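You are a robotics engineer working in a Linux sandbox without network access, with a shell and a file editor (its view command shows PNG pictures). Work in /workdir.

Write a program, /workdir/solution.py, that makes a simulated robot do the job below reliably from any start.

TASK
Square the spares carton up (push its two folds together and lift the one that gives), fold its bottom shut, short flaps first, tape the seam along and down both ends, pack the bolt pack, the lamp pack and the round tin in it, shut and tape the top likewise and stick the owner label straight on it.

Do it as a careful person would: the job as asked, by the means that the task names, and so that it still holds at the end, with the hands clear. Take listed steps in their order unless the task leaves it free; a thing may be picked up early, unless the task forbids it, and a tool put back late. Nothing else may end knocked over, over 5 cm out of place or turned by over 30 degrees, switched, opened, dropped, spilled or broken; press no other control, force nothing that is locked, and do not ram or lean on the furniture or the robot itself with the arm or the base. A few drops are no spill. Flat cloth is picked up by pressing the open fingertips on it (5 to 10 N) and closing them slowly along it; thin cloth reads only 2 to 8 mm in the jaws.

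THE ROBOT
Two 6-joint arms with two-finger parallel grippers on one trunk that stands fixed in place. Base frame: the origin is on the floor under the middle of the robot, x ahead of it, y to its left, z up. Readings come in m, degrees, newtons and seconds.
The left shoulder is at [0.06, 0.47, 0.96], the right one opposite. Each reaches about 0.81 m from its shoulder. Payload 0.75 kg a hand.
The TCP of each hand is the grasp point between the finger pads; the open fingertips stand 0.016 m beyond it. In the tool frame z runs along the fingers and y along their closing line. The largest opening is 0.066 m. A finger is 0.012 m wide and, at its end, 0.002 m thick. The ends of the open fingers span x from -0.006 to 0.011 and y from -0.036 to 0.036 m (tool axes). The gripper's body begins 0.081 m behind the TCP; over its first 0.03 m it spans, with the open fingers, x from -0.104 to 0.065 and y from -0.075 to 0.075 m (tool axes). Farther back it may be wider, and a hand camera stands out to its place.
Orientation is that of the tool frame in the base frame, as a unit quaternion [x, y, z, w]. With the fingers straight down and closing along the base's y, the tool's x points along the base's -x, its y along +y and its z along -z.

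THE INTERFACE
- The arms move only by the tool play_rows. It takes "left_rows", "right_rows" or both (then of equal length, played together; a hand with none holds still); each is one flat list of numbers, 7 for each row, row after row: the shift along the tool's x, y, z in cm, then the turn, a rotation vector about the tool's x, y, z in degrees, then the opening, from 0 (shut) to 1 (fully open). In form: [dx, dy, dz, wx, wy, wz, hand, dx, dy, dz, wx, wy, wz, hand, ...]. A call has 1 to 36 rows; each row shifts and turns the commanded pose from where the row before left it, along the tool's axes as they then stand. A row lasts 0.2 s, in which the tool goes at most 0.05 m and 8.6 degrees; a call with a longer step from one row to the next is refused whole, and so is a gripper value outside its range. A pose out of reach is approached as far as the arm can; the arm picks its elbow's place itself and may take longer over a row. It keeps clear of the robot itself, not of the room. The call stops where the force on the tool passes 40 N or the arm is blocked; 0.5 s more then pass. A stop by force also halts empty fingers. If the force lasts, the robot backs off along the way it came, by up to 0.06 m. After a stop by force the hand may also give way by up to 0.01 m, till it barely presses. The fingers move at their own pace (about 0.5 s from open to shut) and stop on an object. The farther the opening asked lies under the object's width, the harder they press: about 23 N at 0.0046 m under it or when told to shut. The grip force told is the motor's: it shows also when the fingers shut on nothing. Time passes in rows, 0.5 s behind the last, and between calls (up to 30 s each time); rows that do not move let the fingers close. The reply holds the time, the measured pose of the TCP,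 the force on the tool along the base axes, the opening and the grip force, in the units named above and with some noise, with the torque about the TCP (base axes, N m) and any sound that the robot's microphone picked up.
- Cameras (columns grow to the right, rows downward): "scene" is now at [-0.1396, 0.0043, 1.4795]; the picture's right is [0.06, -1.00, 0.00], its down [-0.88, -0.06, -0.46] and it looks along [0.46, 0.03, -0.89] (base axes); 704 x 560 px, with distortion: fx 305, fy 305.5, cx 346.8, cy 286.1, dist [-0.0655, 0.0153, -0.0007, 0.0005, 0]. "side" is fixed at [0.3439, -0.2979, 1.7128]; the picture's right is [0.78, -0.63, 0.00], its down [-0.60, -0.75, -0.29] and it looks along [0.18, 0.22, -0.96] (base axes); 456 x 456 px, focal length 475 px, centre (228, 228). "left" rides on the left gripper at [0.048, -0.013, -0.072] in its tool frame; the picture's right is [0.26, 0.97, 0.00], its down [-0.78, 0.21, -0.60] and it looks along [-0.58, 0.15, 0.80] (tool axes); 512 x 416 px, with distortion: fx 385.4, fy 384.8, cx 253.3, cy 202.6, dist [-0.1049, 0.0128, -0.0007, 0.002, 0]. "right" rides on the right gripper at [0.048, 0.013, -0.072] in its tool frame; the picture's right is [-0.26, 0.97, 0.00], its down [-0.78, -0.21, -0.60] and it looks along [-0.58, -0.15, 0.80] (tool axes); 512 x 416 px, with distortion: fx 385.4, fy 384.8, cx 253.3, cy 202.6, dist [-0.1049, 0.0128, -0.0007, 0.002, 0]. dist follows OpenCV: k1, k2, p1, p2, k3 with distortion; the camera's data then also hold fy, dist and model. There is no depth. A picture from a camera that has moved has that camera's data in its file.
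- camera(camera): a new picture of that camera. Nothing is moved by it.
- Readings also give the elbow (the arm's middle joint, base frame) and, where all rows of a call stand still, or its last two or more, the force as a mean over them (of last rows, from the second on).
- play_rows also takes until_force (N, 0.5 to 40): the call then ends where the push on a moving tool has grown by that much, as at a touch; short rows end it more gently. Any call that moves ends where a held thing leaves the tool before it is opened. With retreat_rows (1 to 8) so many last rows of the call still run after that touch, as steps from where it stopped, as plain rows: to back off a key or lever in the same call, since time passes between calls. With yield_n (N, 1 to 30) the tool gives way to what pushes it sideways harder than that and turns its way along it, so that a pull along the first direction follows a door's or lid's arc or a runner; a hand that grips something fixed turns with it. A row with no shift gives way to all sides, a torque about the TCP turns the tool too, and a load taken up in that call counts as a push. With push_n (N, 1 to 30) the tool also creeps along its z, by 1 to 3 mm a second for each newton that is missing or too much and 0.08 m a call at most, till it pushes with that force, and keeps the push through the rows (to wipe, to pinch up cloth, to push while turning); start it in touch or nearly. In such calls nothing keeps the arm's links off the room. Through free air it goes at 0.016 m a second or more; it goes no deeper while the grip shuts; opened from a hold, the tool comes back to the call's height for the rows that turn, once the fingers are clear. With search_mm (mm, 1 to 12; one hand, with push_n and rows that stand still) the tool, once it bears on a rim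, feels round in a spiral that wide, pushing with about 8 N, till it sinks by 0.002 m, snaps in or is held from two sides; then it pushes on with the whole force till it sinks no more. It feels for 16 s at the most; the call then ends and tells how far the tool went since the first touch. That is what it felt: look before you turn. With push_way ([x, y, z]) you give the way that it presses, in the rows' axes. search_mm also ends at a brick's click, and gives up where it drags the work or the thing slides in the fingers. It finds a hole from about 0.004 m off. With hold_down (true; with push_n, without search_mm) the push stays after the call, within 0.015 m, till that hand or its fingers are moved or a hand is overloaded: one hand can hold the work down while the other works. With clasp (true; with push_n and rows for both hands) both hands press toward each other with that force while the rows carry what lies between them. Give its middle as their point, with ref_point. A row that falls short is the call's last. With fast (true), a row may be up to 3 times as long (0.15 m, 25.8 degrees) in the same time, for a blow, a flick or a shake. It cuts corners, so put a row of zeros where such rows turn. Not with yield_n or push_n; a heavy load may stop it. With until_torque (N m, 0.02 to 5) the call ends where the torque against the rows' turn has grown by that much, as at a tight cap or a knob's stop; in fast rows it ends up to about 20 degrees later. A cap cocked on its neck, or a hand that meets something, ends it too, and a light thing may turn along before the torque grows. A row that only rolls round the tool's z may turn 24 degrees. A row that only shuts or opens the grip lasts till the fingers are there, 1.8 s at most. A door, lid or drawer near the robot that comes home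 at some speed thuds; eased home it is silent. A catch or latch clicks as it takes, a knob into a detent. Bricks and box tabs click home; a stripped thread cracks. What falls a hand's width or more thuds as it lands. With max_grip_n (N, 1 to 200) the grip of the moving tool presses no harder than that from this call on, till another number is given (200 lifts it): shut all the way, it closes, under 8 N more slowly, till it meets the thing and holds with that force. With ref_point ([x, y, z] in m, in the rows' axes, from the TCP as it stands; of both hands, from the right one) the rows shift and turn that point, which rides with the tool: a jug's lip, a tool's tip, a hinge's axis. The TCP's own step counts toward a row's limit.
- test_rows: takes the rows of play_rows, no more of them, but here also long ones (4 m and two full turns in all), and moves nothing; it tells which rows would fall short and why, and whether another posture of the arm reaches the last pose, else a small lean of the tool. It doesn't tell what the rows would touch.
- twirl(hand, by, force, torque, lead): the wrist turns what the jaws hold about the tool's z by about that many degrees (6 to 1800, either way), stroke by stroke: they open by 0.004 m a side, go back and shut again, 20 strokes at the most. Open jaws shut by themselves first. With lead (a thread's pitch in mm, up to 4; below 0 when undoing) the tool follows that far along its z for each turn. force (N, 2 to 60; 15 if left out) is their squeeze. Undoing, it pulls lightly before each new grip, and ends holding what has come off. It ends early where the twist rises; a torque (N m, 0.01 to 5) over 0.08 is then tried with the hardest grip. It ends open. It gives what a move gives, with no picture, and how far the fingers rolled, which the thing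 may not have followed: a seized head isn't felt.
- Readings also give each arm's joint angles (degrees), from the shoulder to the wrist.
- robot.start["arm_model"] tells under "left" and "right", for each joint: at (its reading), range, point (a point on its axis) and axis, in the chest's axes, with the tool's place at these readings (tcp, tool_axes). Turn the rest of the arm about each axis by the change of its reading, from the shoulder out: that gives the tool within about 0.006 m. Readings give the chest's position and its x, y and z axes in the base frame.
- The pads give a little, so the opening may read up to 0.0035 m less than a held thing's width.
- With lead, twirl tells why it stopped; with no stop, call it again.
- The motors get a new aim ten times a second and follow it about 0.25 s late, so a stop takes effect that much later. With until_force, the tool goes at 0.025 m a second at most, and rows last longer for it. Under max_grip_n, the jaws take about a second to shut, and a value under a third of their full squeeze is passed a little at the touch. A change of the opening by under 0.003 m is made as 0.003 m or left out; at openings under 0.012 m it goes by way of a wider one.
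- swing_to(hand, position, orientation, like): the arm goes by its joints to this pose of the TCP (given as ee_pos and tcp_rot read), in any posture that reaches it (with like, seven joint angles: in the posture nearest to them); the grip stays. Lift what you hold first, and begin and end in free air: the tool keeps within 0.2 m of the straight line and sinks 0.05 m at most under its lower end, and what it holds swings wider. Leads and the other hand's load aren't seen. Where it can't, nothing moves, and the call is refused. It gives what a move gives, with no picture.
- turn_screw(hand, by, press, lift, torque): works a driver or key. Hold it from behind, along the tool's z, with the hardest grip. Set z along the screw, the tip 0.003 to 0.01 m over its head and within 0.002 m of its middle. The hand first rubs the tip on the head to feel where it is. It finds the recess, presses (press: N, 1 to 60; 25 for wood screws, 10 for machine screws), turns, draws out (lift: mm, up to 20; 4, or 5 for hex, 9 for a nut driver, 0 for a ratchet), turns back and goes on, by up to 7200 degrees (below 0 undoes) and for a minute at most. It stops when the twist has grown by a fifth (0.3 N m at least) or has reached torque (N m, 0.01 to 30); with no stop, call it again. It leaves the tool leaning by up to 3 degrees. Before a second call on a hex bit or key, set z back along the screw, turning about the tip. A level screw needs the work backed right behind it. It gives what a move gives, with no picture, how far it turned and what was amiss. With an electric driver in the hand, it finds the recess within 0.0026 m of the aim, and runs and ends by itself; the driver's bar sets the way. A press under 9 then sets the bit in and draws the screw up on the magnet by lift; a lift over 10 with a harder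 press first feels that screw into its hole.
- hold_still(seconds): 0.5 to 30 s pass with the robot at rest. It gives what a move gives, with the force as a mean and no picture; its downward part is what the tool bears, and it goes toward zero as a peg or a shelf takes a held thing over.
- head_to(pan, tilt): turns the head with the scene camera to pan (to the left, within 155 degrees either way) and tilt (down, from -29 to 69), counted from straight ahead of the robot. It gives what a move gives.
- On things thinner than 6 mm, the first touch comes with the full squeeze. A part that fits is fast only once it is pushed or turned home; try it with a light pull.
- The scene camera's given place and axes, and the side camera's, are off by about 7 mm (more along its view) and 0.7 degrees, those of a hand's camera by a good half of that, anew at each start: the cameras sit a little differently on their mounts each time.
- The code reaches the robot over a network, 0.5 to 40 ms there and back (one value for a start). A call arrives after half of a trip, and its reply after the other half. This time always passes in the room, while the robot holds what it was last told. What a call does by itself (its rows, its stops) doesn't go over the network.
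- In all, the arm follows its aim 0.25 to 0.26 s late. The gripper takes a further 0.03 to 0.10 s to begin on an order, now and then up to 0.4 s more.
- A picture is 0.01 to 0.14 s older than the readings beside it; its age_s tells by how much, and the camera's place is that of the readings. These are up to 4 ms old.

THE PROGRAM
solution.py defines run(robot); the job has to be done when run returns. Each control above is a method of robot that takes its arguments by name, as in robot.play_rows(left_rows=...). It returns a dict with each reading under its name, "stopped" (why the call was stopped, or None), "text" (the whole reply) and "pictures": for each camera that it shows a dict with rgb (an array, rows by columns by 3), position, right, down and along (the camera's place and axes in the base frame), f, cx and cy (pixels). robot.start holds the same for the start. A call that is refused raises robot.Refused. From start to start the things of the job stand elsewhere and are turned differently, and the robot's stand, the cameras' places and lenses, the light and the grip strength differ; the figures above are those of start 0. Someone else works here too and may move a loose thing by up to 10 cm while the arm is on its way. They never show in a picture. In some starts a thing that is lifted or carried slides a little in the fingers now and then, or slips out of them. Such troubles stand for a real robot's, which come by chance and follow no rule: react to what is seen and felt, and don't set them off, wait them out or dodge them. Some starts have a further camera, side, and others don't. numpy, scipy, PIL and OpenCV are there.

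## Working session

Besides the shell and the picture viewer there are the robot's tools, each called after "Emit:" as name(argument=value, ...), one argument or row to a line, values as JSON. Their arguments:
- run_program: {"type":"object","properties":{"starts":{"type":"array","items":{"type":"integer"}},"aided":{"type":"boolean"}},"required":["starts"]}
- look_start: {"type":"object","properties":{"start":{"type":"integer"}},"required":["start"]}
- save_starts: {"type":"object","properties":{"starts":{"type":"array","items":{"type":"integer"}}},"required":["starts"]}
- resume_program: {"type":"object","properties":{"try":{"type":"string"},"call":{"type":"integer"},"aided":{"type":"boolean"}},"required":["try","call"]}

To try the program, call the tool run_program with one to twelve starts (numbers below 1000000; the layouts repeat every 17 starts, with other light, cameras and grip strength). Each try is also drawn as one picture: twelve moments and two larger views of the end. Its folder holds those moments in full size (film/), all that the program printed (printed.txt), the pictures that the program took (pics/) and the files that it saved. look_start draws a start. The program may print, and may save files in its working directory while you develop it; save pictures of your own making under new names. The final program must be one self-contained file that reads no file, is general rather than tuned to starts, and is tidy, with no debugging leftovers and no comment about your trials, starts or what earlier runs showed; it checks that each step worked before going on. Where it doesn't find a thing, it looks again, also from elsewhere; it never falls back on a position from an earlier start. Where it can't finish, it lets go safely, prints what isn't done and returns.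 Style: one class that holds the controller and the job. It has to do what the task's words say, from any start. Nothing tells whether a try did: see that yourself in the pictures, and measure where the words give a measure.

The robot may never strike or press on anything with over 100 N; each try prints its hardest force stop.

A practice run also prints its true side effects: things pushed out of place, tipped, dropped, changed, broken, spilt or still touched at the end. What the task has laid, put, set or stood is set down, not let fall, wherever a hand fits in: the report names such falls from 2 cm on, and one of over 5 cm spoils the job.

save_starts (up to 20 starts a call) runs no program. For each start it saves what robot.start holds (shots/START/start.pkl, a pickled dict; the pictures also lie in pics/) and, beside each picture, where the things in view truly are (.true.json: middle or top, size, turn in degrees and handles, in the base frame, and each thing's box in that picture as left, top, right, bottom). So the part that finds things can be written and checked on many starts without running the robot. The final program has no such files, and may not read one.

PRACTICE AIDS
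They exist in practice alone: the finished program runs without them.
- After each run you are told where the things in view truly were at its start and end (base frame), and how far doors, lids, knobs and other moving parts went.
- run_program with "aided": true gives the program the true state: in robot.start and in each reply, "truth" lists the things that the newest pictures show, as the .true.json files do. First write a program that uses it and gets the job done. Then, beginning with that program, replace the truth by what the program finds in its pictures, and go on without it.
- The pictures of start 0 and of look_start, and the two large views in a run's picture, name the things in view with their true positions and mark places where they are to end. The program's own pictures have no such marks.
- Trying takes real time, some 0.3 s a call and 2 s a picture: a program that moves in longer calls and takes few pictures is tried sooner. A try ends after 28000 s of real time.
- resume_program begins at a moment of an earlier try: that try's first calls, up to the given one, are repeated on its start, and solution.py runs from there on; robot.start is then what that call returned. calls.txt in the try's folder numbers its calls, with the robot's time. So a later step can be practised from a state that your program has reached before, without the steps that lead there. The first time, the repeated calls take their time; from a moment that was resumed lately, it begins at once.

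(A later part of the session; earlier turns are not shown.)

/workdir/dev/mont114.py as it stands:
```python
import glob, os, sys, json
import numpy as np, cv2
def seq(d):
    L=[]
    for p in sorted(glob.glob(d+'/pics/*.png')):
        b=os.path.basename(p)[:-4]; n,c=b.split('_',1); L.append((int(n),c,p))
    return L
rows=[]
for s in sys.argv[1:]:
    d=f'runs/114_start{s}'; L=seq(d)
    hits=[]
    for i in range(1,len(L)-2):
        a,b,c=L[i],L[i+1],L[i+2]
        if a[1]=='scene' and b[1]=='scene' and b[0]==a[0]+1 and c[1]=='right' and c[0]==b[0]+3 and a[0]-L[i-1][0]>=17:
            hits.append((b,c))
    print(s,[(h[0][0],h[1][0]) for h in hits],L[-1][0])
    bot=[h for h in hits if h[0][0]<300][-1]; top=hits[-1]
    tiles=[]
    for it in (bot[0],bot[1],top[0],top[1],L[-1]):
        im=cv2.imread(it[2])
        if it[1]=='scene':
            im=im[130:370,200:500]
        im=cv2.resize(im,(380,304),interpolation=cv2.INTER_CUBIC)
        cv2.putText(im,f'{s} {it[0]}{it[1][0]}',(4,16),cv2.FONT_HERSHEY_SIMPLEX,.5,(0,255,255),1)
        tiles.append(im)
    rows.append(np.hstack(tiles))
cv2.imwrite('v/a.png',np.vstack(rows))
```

View /workdir/v/a.png

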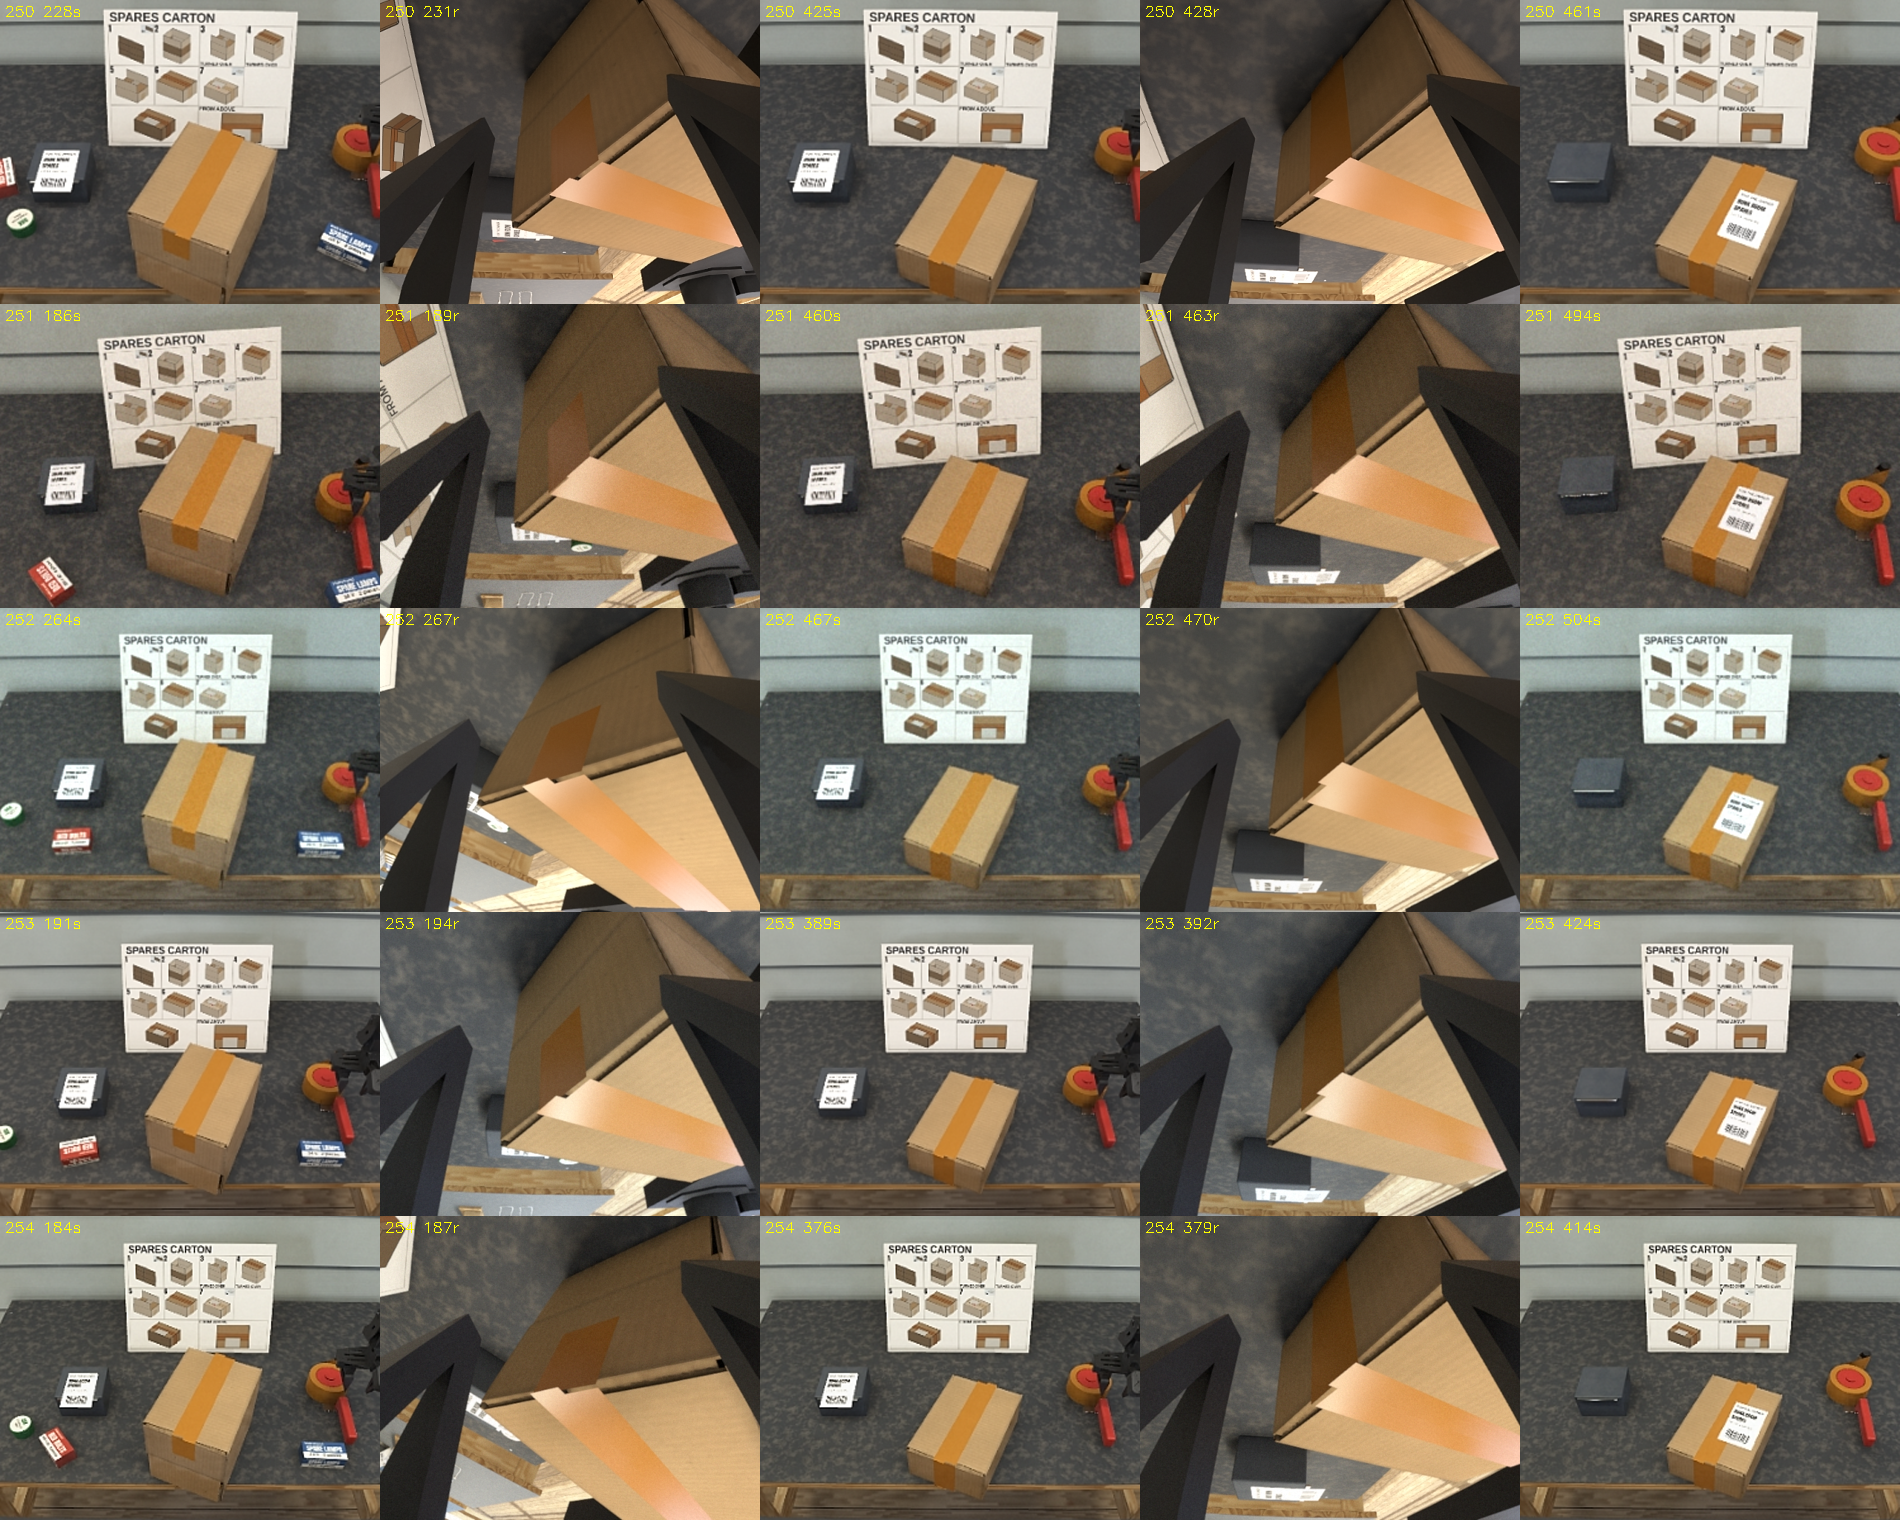

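```bash
cd /workdir && rm -f v/a.png v/b.png; timeout 60 python3 dev/mont114.py 255 256 257 258 259 && timeout 60 python3 - <<'EOF'
import cv2, numpy as np
def t(s,n,c):
    im=cv2.imread(f'runs/114_start{s}/pics/{n:03d}_{c}.png')
    if c=='scene': im=im[110:390,180:530]
    im=cv2.resize(im,(450,360),interpolation=cv2.INTER_CUBIC)
    cv2.putText(im,f'{s} {n}{c[0]}',(4,16),cv2.FONT_HERSHEY_SIMPLEX,.5,(0,255,255),1)
    return im
r1=np.hstack([t(251,384,'scene'),t(251,404,'scene'),t(251,407,'right'),t(251,460,'scene')])
r2=np.hstack([t(252,173,'scene'),t(252,194,'scene'),t(252,197,'right'),t(252,219,'scene')])
r3=np.hstack([t(251,255,'scene'),t(251,243,'scene'),t(258,311,'scene'),t(258,325,'scene')])
cv2.imwrite('v/b.png',np.vstack([r1,r2,r3]))
EOF
for s in 250 251 252 253 254 255 256 257 258 259; do echo -n "$s: "; awk '$4=="hold_still" && $1>60 {printf "%s ", $1}' runs/114_start$s/calls.txt; echo; done
```

```text
255 [(219, 222), (409, 412)] 446
256 [(215, 218), (420, 423)] 458
257 [(197, 200), (397, 400)] 432
258 [(199, 202), (425, 428)] 458
259 [(188, 191), (374, 377)] 412
250: 149 152 161 165 168 206 246 249 264 272 275 289 298 301 315 359 362 398 
251: 125 128 166 205 208 213 222 225 239 250 254 257 271 280 283 297 338 341 378 388 393 396 433 
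252: 136 139 174 182 185 199 202 240 276 279 290 293 307 315 318 332 341 344 358 397 400 403 441 
253: 133 136 171 211 214 228 237 240 254 262 267 270 284 326 329 365 
254: 126 129 165 204 207 221 231 234 246 257 260 273 313 316 353 
255: 62 66 69 158 161 199 236 239 254 264 267 278 286 289 303 344 347 385 
256: 153 156 194 232 239 242 256 267 270 284 293 296 309 353 356 394 
257: 137 140 177 215 218 233 242 245 259 270 273 286 331 334 371 
258: 139 142 179 216 219 231 241 246 249 263 274 277 282 292 295 299 303 317 362 365 401 
259: 126 129 167 202 205 219 228 231 243 252 255 267 307 310 348 
```

View /workdir/v/a.png

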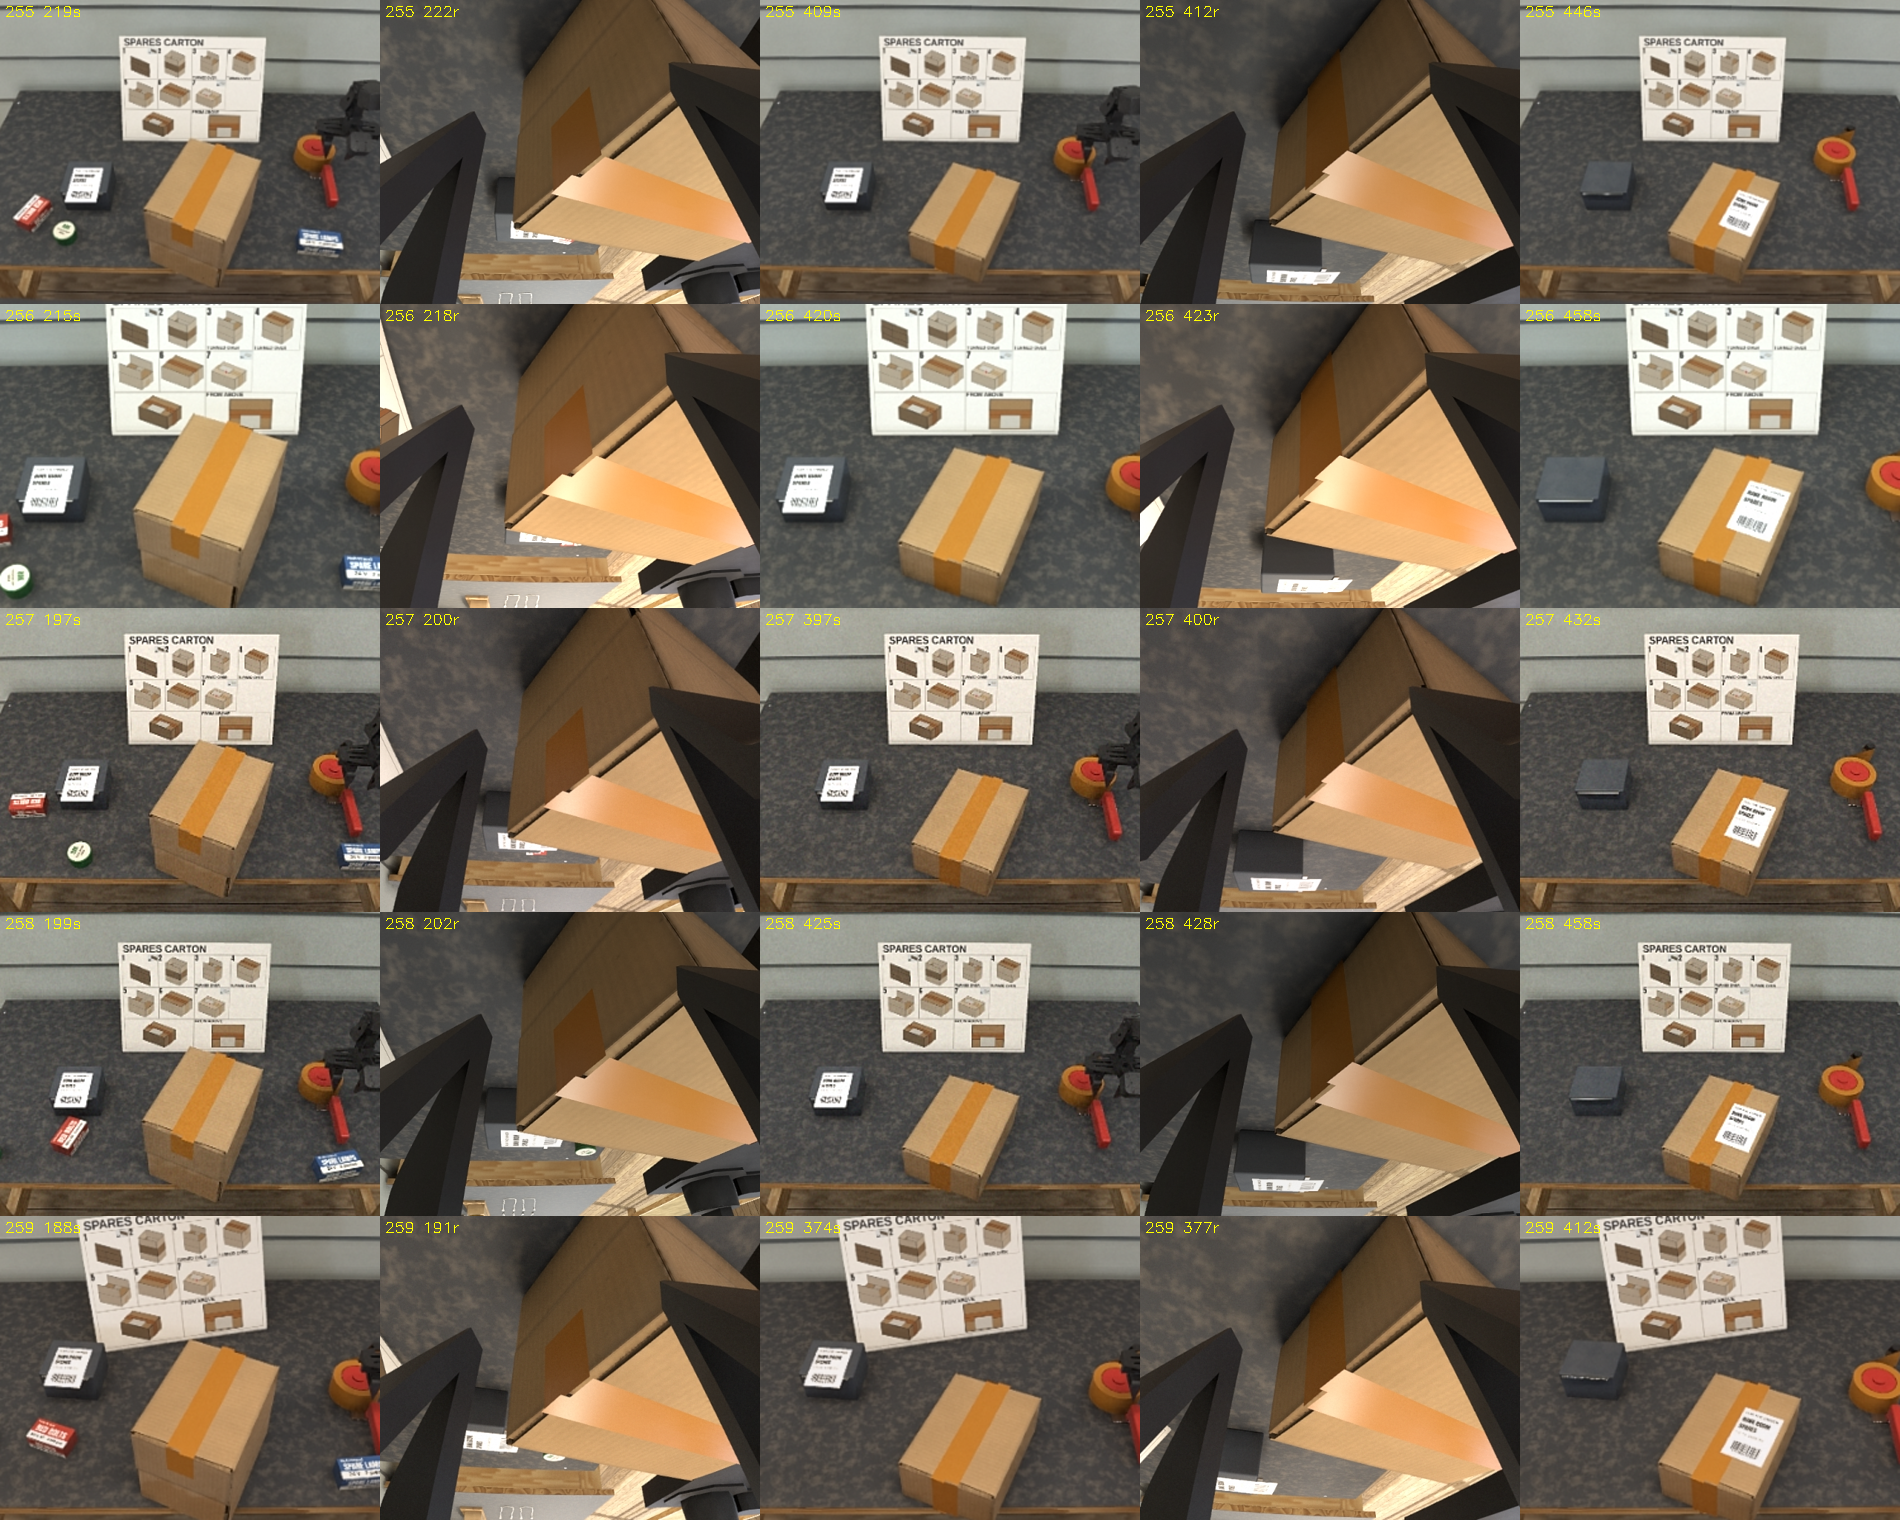

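View /workdir/v/b.png

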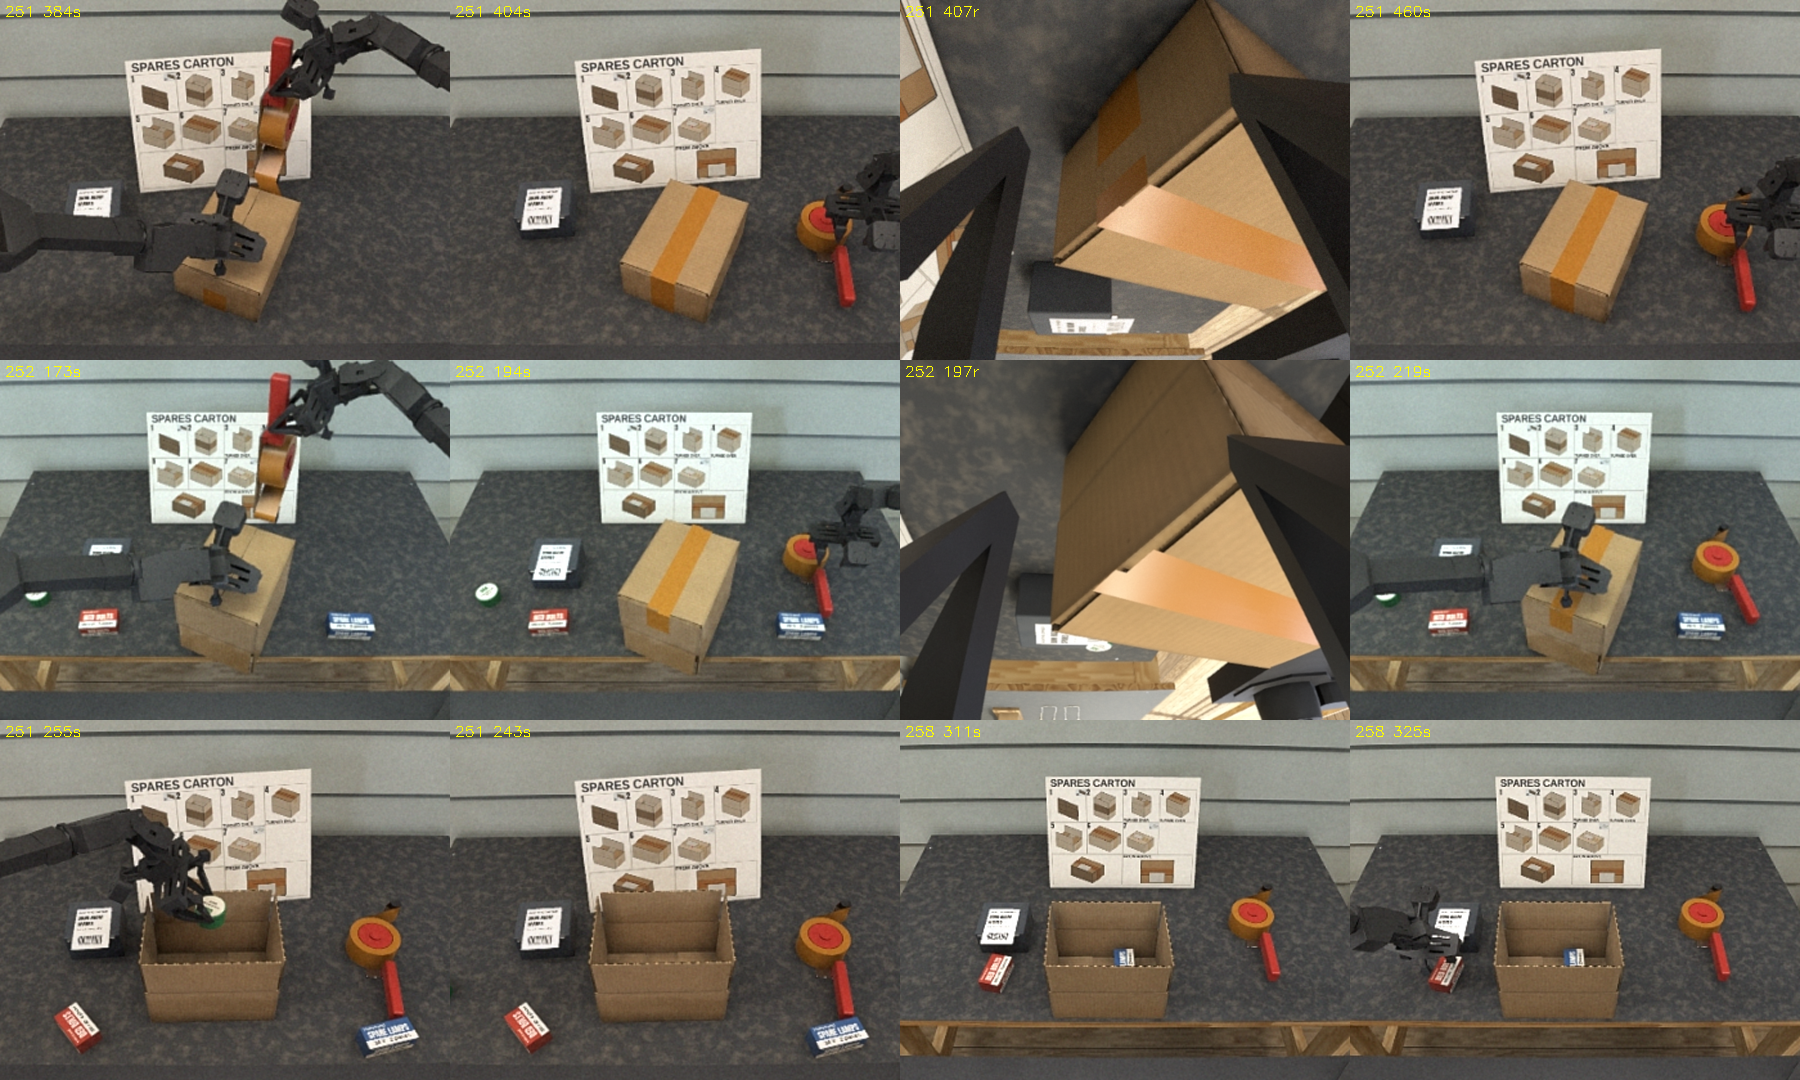

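```bash
cd /workdir && grep -n "    def " solution.py | sed -n 1,400p | awk -F'def ' '{print $1 $2}' | grep -n -i -E "pack|good|pick|take|grasp|lift" ; sed -n '228,256p' runs/114_start251/calls.txt | tr '\n' ';'; echo; sed -n '297,333p' runs/114_start258/calls.txt | tr '\n' ';'; echo; sed -n '301,325p' runs/114_start252/calls.txt | tr '\n' ';'
```

```text
18:738:    take_over(self, moving, halted):
61:1206:    take_stock(self):
63:1230:    grasp(self, hand, name, plan, width, force):
66:1271:    on_table(self, spot, R, grip, toward, lift=0.0, push=(0, 0, 0)):
105:1727:    take_gun(self):
124:1953:    rolled(self, roll, lift):
130:2034:    pack(self, name):
131:2053:    pack_all(self):
135:2080:    take_label(self):
228 410.7 s play_rows;229 414.9 s play_rows;230 414.9 s camera;231 416.3 s play_rows;232 417.0 s play_rows;233 417.7 s play_rows;234 419.6 s play_rows;235 425.0 s play_rows;236 426.4 s play_rows;237 427.2 s play_rows;238 428.6 s play_rows;239 429.6 s hold_still;240 429.6 s camera;241 432.1 s play_rows;242 435.6 s play_rows;243 435.7 s camera;244 435.8 s camera;245 436.4 s camera;246 441.4 s play_rows;247 442.1 s play_rows;248 442.8 s play_rows;249 443.5 s play_rows;250 444.5 s hold_still;251 444.5 s camera;252 452.0 s play_rows;253 452.7 s play_rows;254 453.8 s hold_still;255 453.8 s camera;256 457.0 s play_rows;
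297 514.9 s play_rows;298 515.6 s play_rows;299 516.7 s hold_still;300 516.7 s camera;301 517.2 s camera;302 520.9 s play_rows;303 521.9 s hold_still;304 522.0 s camera;305 524.6 s play_rows;306 526.1 s play_rows;307 530.1 s play_rows;308 530.1 s camera;309 531.5 s play_rows;310 532.2 s play_rows;311 533.0 s play_rows;312 534.6 s play_rows;313 540.7 s play_rows;314 541.9 s play_rows;315 542.8 s play_rows;316 544.1 s play_rows;317 545.1 s hold_still;318 545.1 s camera;319 547.2 s play_rows;320 551.4 s play_rows;321 551.4 s camera;322 551.5 s camera;323 555.2 s play_rows;324 555.2 s camera;325 556.2 s play_rows;326 559.0 s play_rows;327 559.0 s camera;328 561.8 s play_rows;329 563.7 s play_rows;330 563.7 s camera;331 567.6 s play_rows;332 568.3 s play_rows;333 572.9 s play_rows;
301 585.9 s play_rows;302 587.9 s play_rows;303 593.4 s play_rows;304 594.7 s play_rows;305 595.6 s play_rows;306 596.9 s play_rows;307 597.9 s hold_still;308 597.9 s camera;309 600.5 s play_rows;310 604.0 s play_rows;311 604.0 s camera;312 604.1 s camera;313 604.7 s camera;314 608.6 s play_rows;315 609.6 s hold_still;316 609.6 s camera;317 613.0 s play_rows;318 614.0 s hold_still;319 614.0 s camera;320 616.4 s play_rows;321 617.9 s play_rows;322 623.2 s play_rows;323 623.2 s camera;324 624.5 s play_rows;325 625.3 s play_rows;
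```

```bash
cd /workdir && rm -f v/a.png; timeout 60 python3 - <<'EOF'
import cv2, numpy as np
def t(s,n,c):
    im=cv2.imread(f'runs/114_start{s}/pics/{n:03d}_{c}.png')
    if c=='scene': im=im[110:430,120:520]
    im=cv2.resize(im,(320,256),interpolation=cv2.INTER_AREA)
    cv2.putText(im,f'{s} {n}{c[0]}',(4,16),cv2.FONT_HERSHEY_SIMPLEX,.5,(0,255,255),1)
    return im
S,L,R='scene','left','right'
rows=[[t(251,224,S),t(251,230,L),t(251,233,L),t(251,244,S),t(251,248,L),t(251,255,S)],
[t(258,293,S),t(258,302,L),t(258,312,S),t(258,320,L),t(258,324,L),t(258,328,L)],
[t(252,298,S),t(252,303,L),t(252,306,L),t(252,311,S),t(252,317,L),t(252,324,S)],
[t(253,284,S),t(253,287,L),t(253,288,S),t(253,292,L),t(253,295,L),t(253,299,S)],
[t(256,254,S),t(256,258,L),t(256,265,L),t(256,268,L),t(256,273,S),t(256,286,S)],
[t(250,170,R),t(250,173,R),t(250,183,R),t(250,187,R),t(252,209,R),t(252,211,S)]]
cv2.imwrite('v/a.png',np.vstack([np.hstack(r) for r in rows]))
EOF
```

```text
(no output)
```

View /workdir/v/a.png

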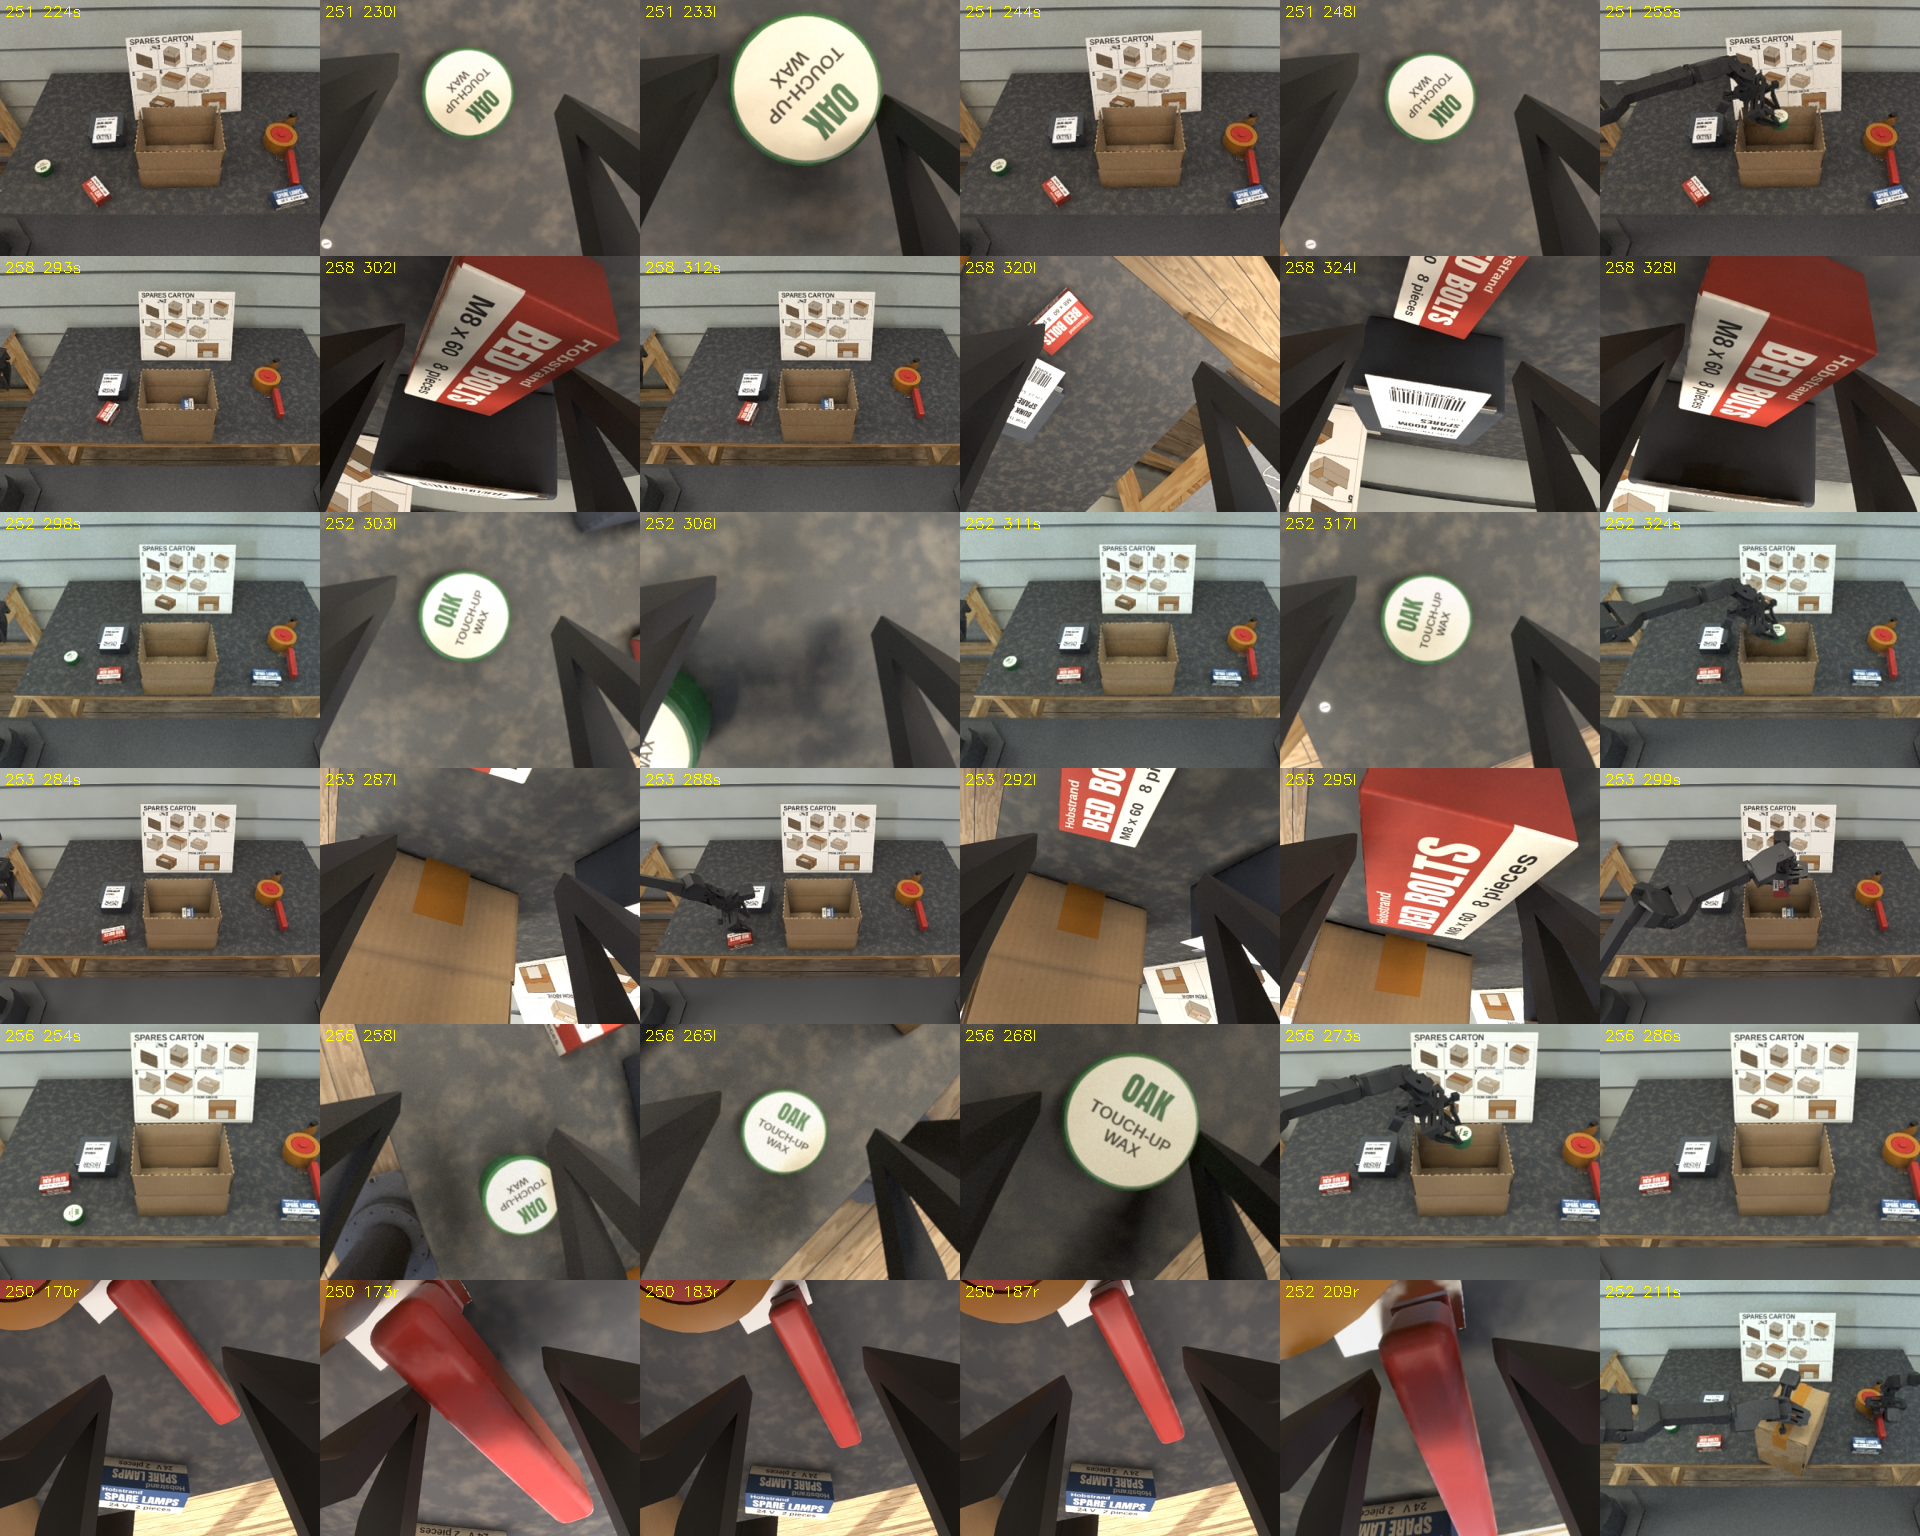

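```bash
cd /workdir && sed -n '1230,1270p;1727,1765p;2034,2066p' solution.py; echo; sed -n '148,170p' runs/114_start250/calls.txt | tr '\n' ';'; echo; sed -n '180,203p' runs/114_start252/calls.txt | tr '\n' ';'; echo; cat runs/114_start25*/printed.txt | head
```

```text
    def grasp(self, hand, name, plan, width, force):
        """Lowers the open hand round a thing as planned and grips it; where that fails, looks for it again."""
        for _ in range(4):
            ways, *rest = self.approach(hand, name, plan)
            seen = self.things[name]
            if not self.move(speed=0.06, options=CAUTIOUS, **{hand: ways[:2]}):
                self.locate(name, self.look(hand))
                if alike(seen, self.things[name]):
                    self.things[name] = seen
                    self.jaws(force, **{hand: 0.0})
                    if abs(self.width(hand) - width) < 0.008:
                        return ways, *rest
            self.release(hand)
            self.travel(**{hand: None})
            self.find(name, hands=(hand,))
        raise RuntimeError(f'the {name} cannot be taken')

    def approach_carton(self, plan):
        """Takes the hands to the first waypoints of a plan, and plans anew if the carton was moved meanwhile."""
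        old, (goals, *rest) = self.box, plan()
        self.travel(**goals)
        self.locate_carton(self.look('scene'), range(-30, 31, 10))
        new, self.box = self.box, old
        if not alike(old, new):
            self.travel(left=None, right=None)
            self.find_carton(range(-40, 41, 8))
            goals, *rest = plan()
            self.travel(**goals)
        return goals, *rest

    def inspect(self, hand, target, eyes):
        """A view of a spot from the first of the places to which the hand's camera can well be taken."""
        options = []
        for (k, eye), turn in itertools.product(enumerate(eyes), range(0, 360, 20)):
            w = moved(looking(hand, eye, target, rz(turn) @ X), 0, JAW)
            options.append((1e-3 * k, [w], [w]))
        self.travel(**{hand: self.choose(hand, options, [*FURNITURE, *self.around(), *self.other_arm(hand)], 0.03)})
        return self.look(hand)

    # ------------------------------------------------- squaring the carton up

    def take_gun(self):
        """Takes the gun with the fingers leant along its handle, so that they can keep it from twisting.

        If it lies far from any heading that the wrist can take, a first grip turns it."""
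        tilt, spot = 35 if self.box.p[2] > TABLE + HIGH else 41, GUN_GRIP - 0.018 * X
        if self.gun_ways(GUN_GRIP, tilt)[1] < -20:
            self.leave_gun(self.grasp('right', 'gun', lambda: self.gun_ways(spot, tilt), 0.022, 200)[0], spot)
        ways, _ = self.grasp('right', 'gun', lambda: self.gun_ways(GUN_GRIP, tilt), 0.022, 10)
        self.locate_carton(self.look('scene'))
        self.arm['right'].load = (GUN_MASS / 2, O)
        self.move(right=ways[2], speed=0.06)
        self.jaws(200, right=0.0)
        self.check_hold('right')
        self.carry_gun(GUN_GRIP, tilt)
        self.move(right=ways[3:], speed=0.08)

    def see_gun_in_hand(self):
        """Looks how the gun has settled in the jaws; it never slides back into them."""
        (p, R), grip, view = self.pose('right'), self.gun_grip, self.look('scene')

        def model(x):
            return [p + (part - x[:3]) @ gun_grip(x[:3], x[3]).R @ R.T for part in KINDS['gun'].parts]

        sight = (view, coloured(view, KINDS['gun'].colours), view.free)
        x, quality = max((fit_outline([sight], model, [*grip.p, grip.tilt + more], (0.008, 0.001, 0.004, 8))
                          for more in (5, 15, -5)), key=lambda fit: fit[1])
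        if quality > 0.4:
            self.carry_gun([np.clip(x[0], -0.07, min(grip.p[0] - 0.003, -0.053)), *x[1:3]], x[3])

    def put_gun_back(self):
        ways, _ = self.gun_ways(self.gun_grip.p, self.gun_grip.tilt)
        self.travel(but=('gun',), right=ways[:1:-1])
        self.move(right=ways[-2:1:-1], speed=0.08)
        self.unload('right')
        self.move(right=moved(ways[1], 0, 0.0), speed=0.06, options={'max_grip_n': 10})
        self.leave_gun(ways, self.gun_grip.p)

    def find_fallen_gun(self):
        """Looks for the gun on any side and at any heading."""
    def pack(self, name):
        """Turns the open carton across the table if it stands otherwise, and puts one of the goods in."""
        for _ in range(3):
            if np.linalg.norm(self.box.p[:2] - (0.415, 0.005)) > 0.025 or abs(heading(self.box.R[:, 0]) - 90) > 8:
                self.turn_carton(0.415, 0.005, 90)
                self.let_go(*HANDS)
                self.travel(left=None, right=None)
                self.find_carton()
            self.find(name)
            try:
                done = self.put_in(name)
            except RuntimeError:
                self.stand_clear()
                done = False
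            self.find_carton()
            if done:
                return
        raise RuntimeError(f'the {name} does not get into the carton')

    def pack_all(self):
        for name in GOODS:
            self.pack(name)

    # ------------------------------------------------------------- labelling

    def on_label(self, along, across, height):
        """A spot by its place from the middle of where the label belongs: lengthwise, beside the seam."""
        return self.box.p + self.box.R @ [along, 0.042 + across, (HIGH + BOARD) / 2 + height]

    def laying(self, side):
        """The waypoints that bring the hanging label's free end onto the carton and lower the rest about it."""
        return [way(self.on_label(0.1125 * cos(slope) - 0.057, 0, 0.1125 * sin(slope) + lift),
                    self.box.R @ rz(180) @ ry(tilt) @ frame(X, y=side * Z), 0.0)

148 263.3 s play_rows;149 264.3 s hold_still;150 264.3 s camera;151 269.0 s play_rows;152 270.0 s hold_still;153 270.0 s camera;154 271.2 s play_rows;155 273.2 s play_rows;156 274.3 s play_rows;157 275.1 s play_rows;158 275.8 s play_rows;159 276.6 s play_rows;160 277.3 s play_rows;161 278.3 s hold_still;162 278.3 s camera;163 279.3 s play_rows;164 280.0 s play_rows;165 281.0 s hold_still;166 281.0 s camera;167 285.6 s play_rows;168 286.7 s hold_still;169 286.7 s camera;170 289.3 s play_rows;
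180 347.6 s play_rows;181 348.3 s play_rows;182 349.4 s hold_still;183 349.4 s camera;184 354.2 s play_rows;185 355.2 s hold_still;186 355.3 s camera;187 358.1 s play_rows;188 358.1 s camera;189 361.7 s play_rows;190 362.4 s play_rows;191 363.1 s play_rows;192 364.0 s play_rows;193 364.9 s play_rows;194 366.0 s play_rows;195 371.0 s play_rows;196 371.0 s camera;197 383.3 s play_rows;198 384.0 s play_rows;199 385.0 s hold_still;200 385.1 s camera;201 389.7 s play_rows;202 390.8 s hold_still;203 390.8 s camera;
```

```bash
cd /workdir && cmp solution.py cand_114.py && for s in 250 255 259; do cmp solution.py runs/114_start$s/solution.py && echo ok$s; done; python3 -m py_compile solution.py && echo compiles; grep -c "^class " solution.py; grep -n -i -E "open\(|pickle|imwrite|truth|debug" solution.py | head
```

```text
ok250
ok255
ok259
compiles
1
```

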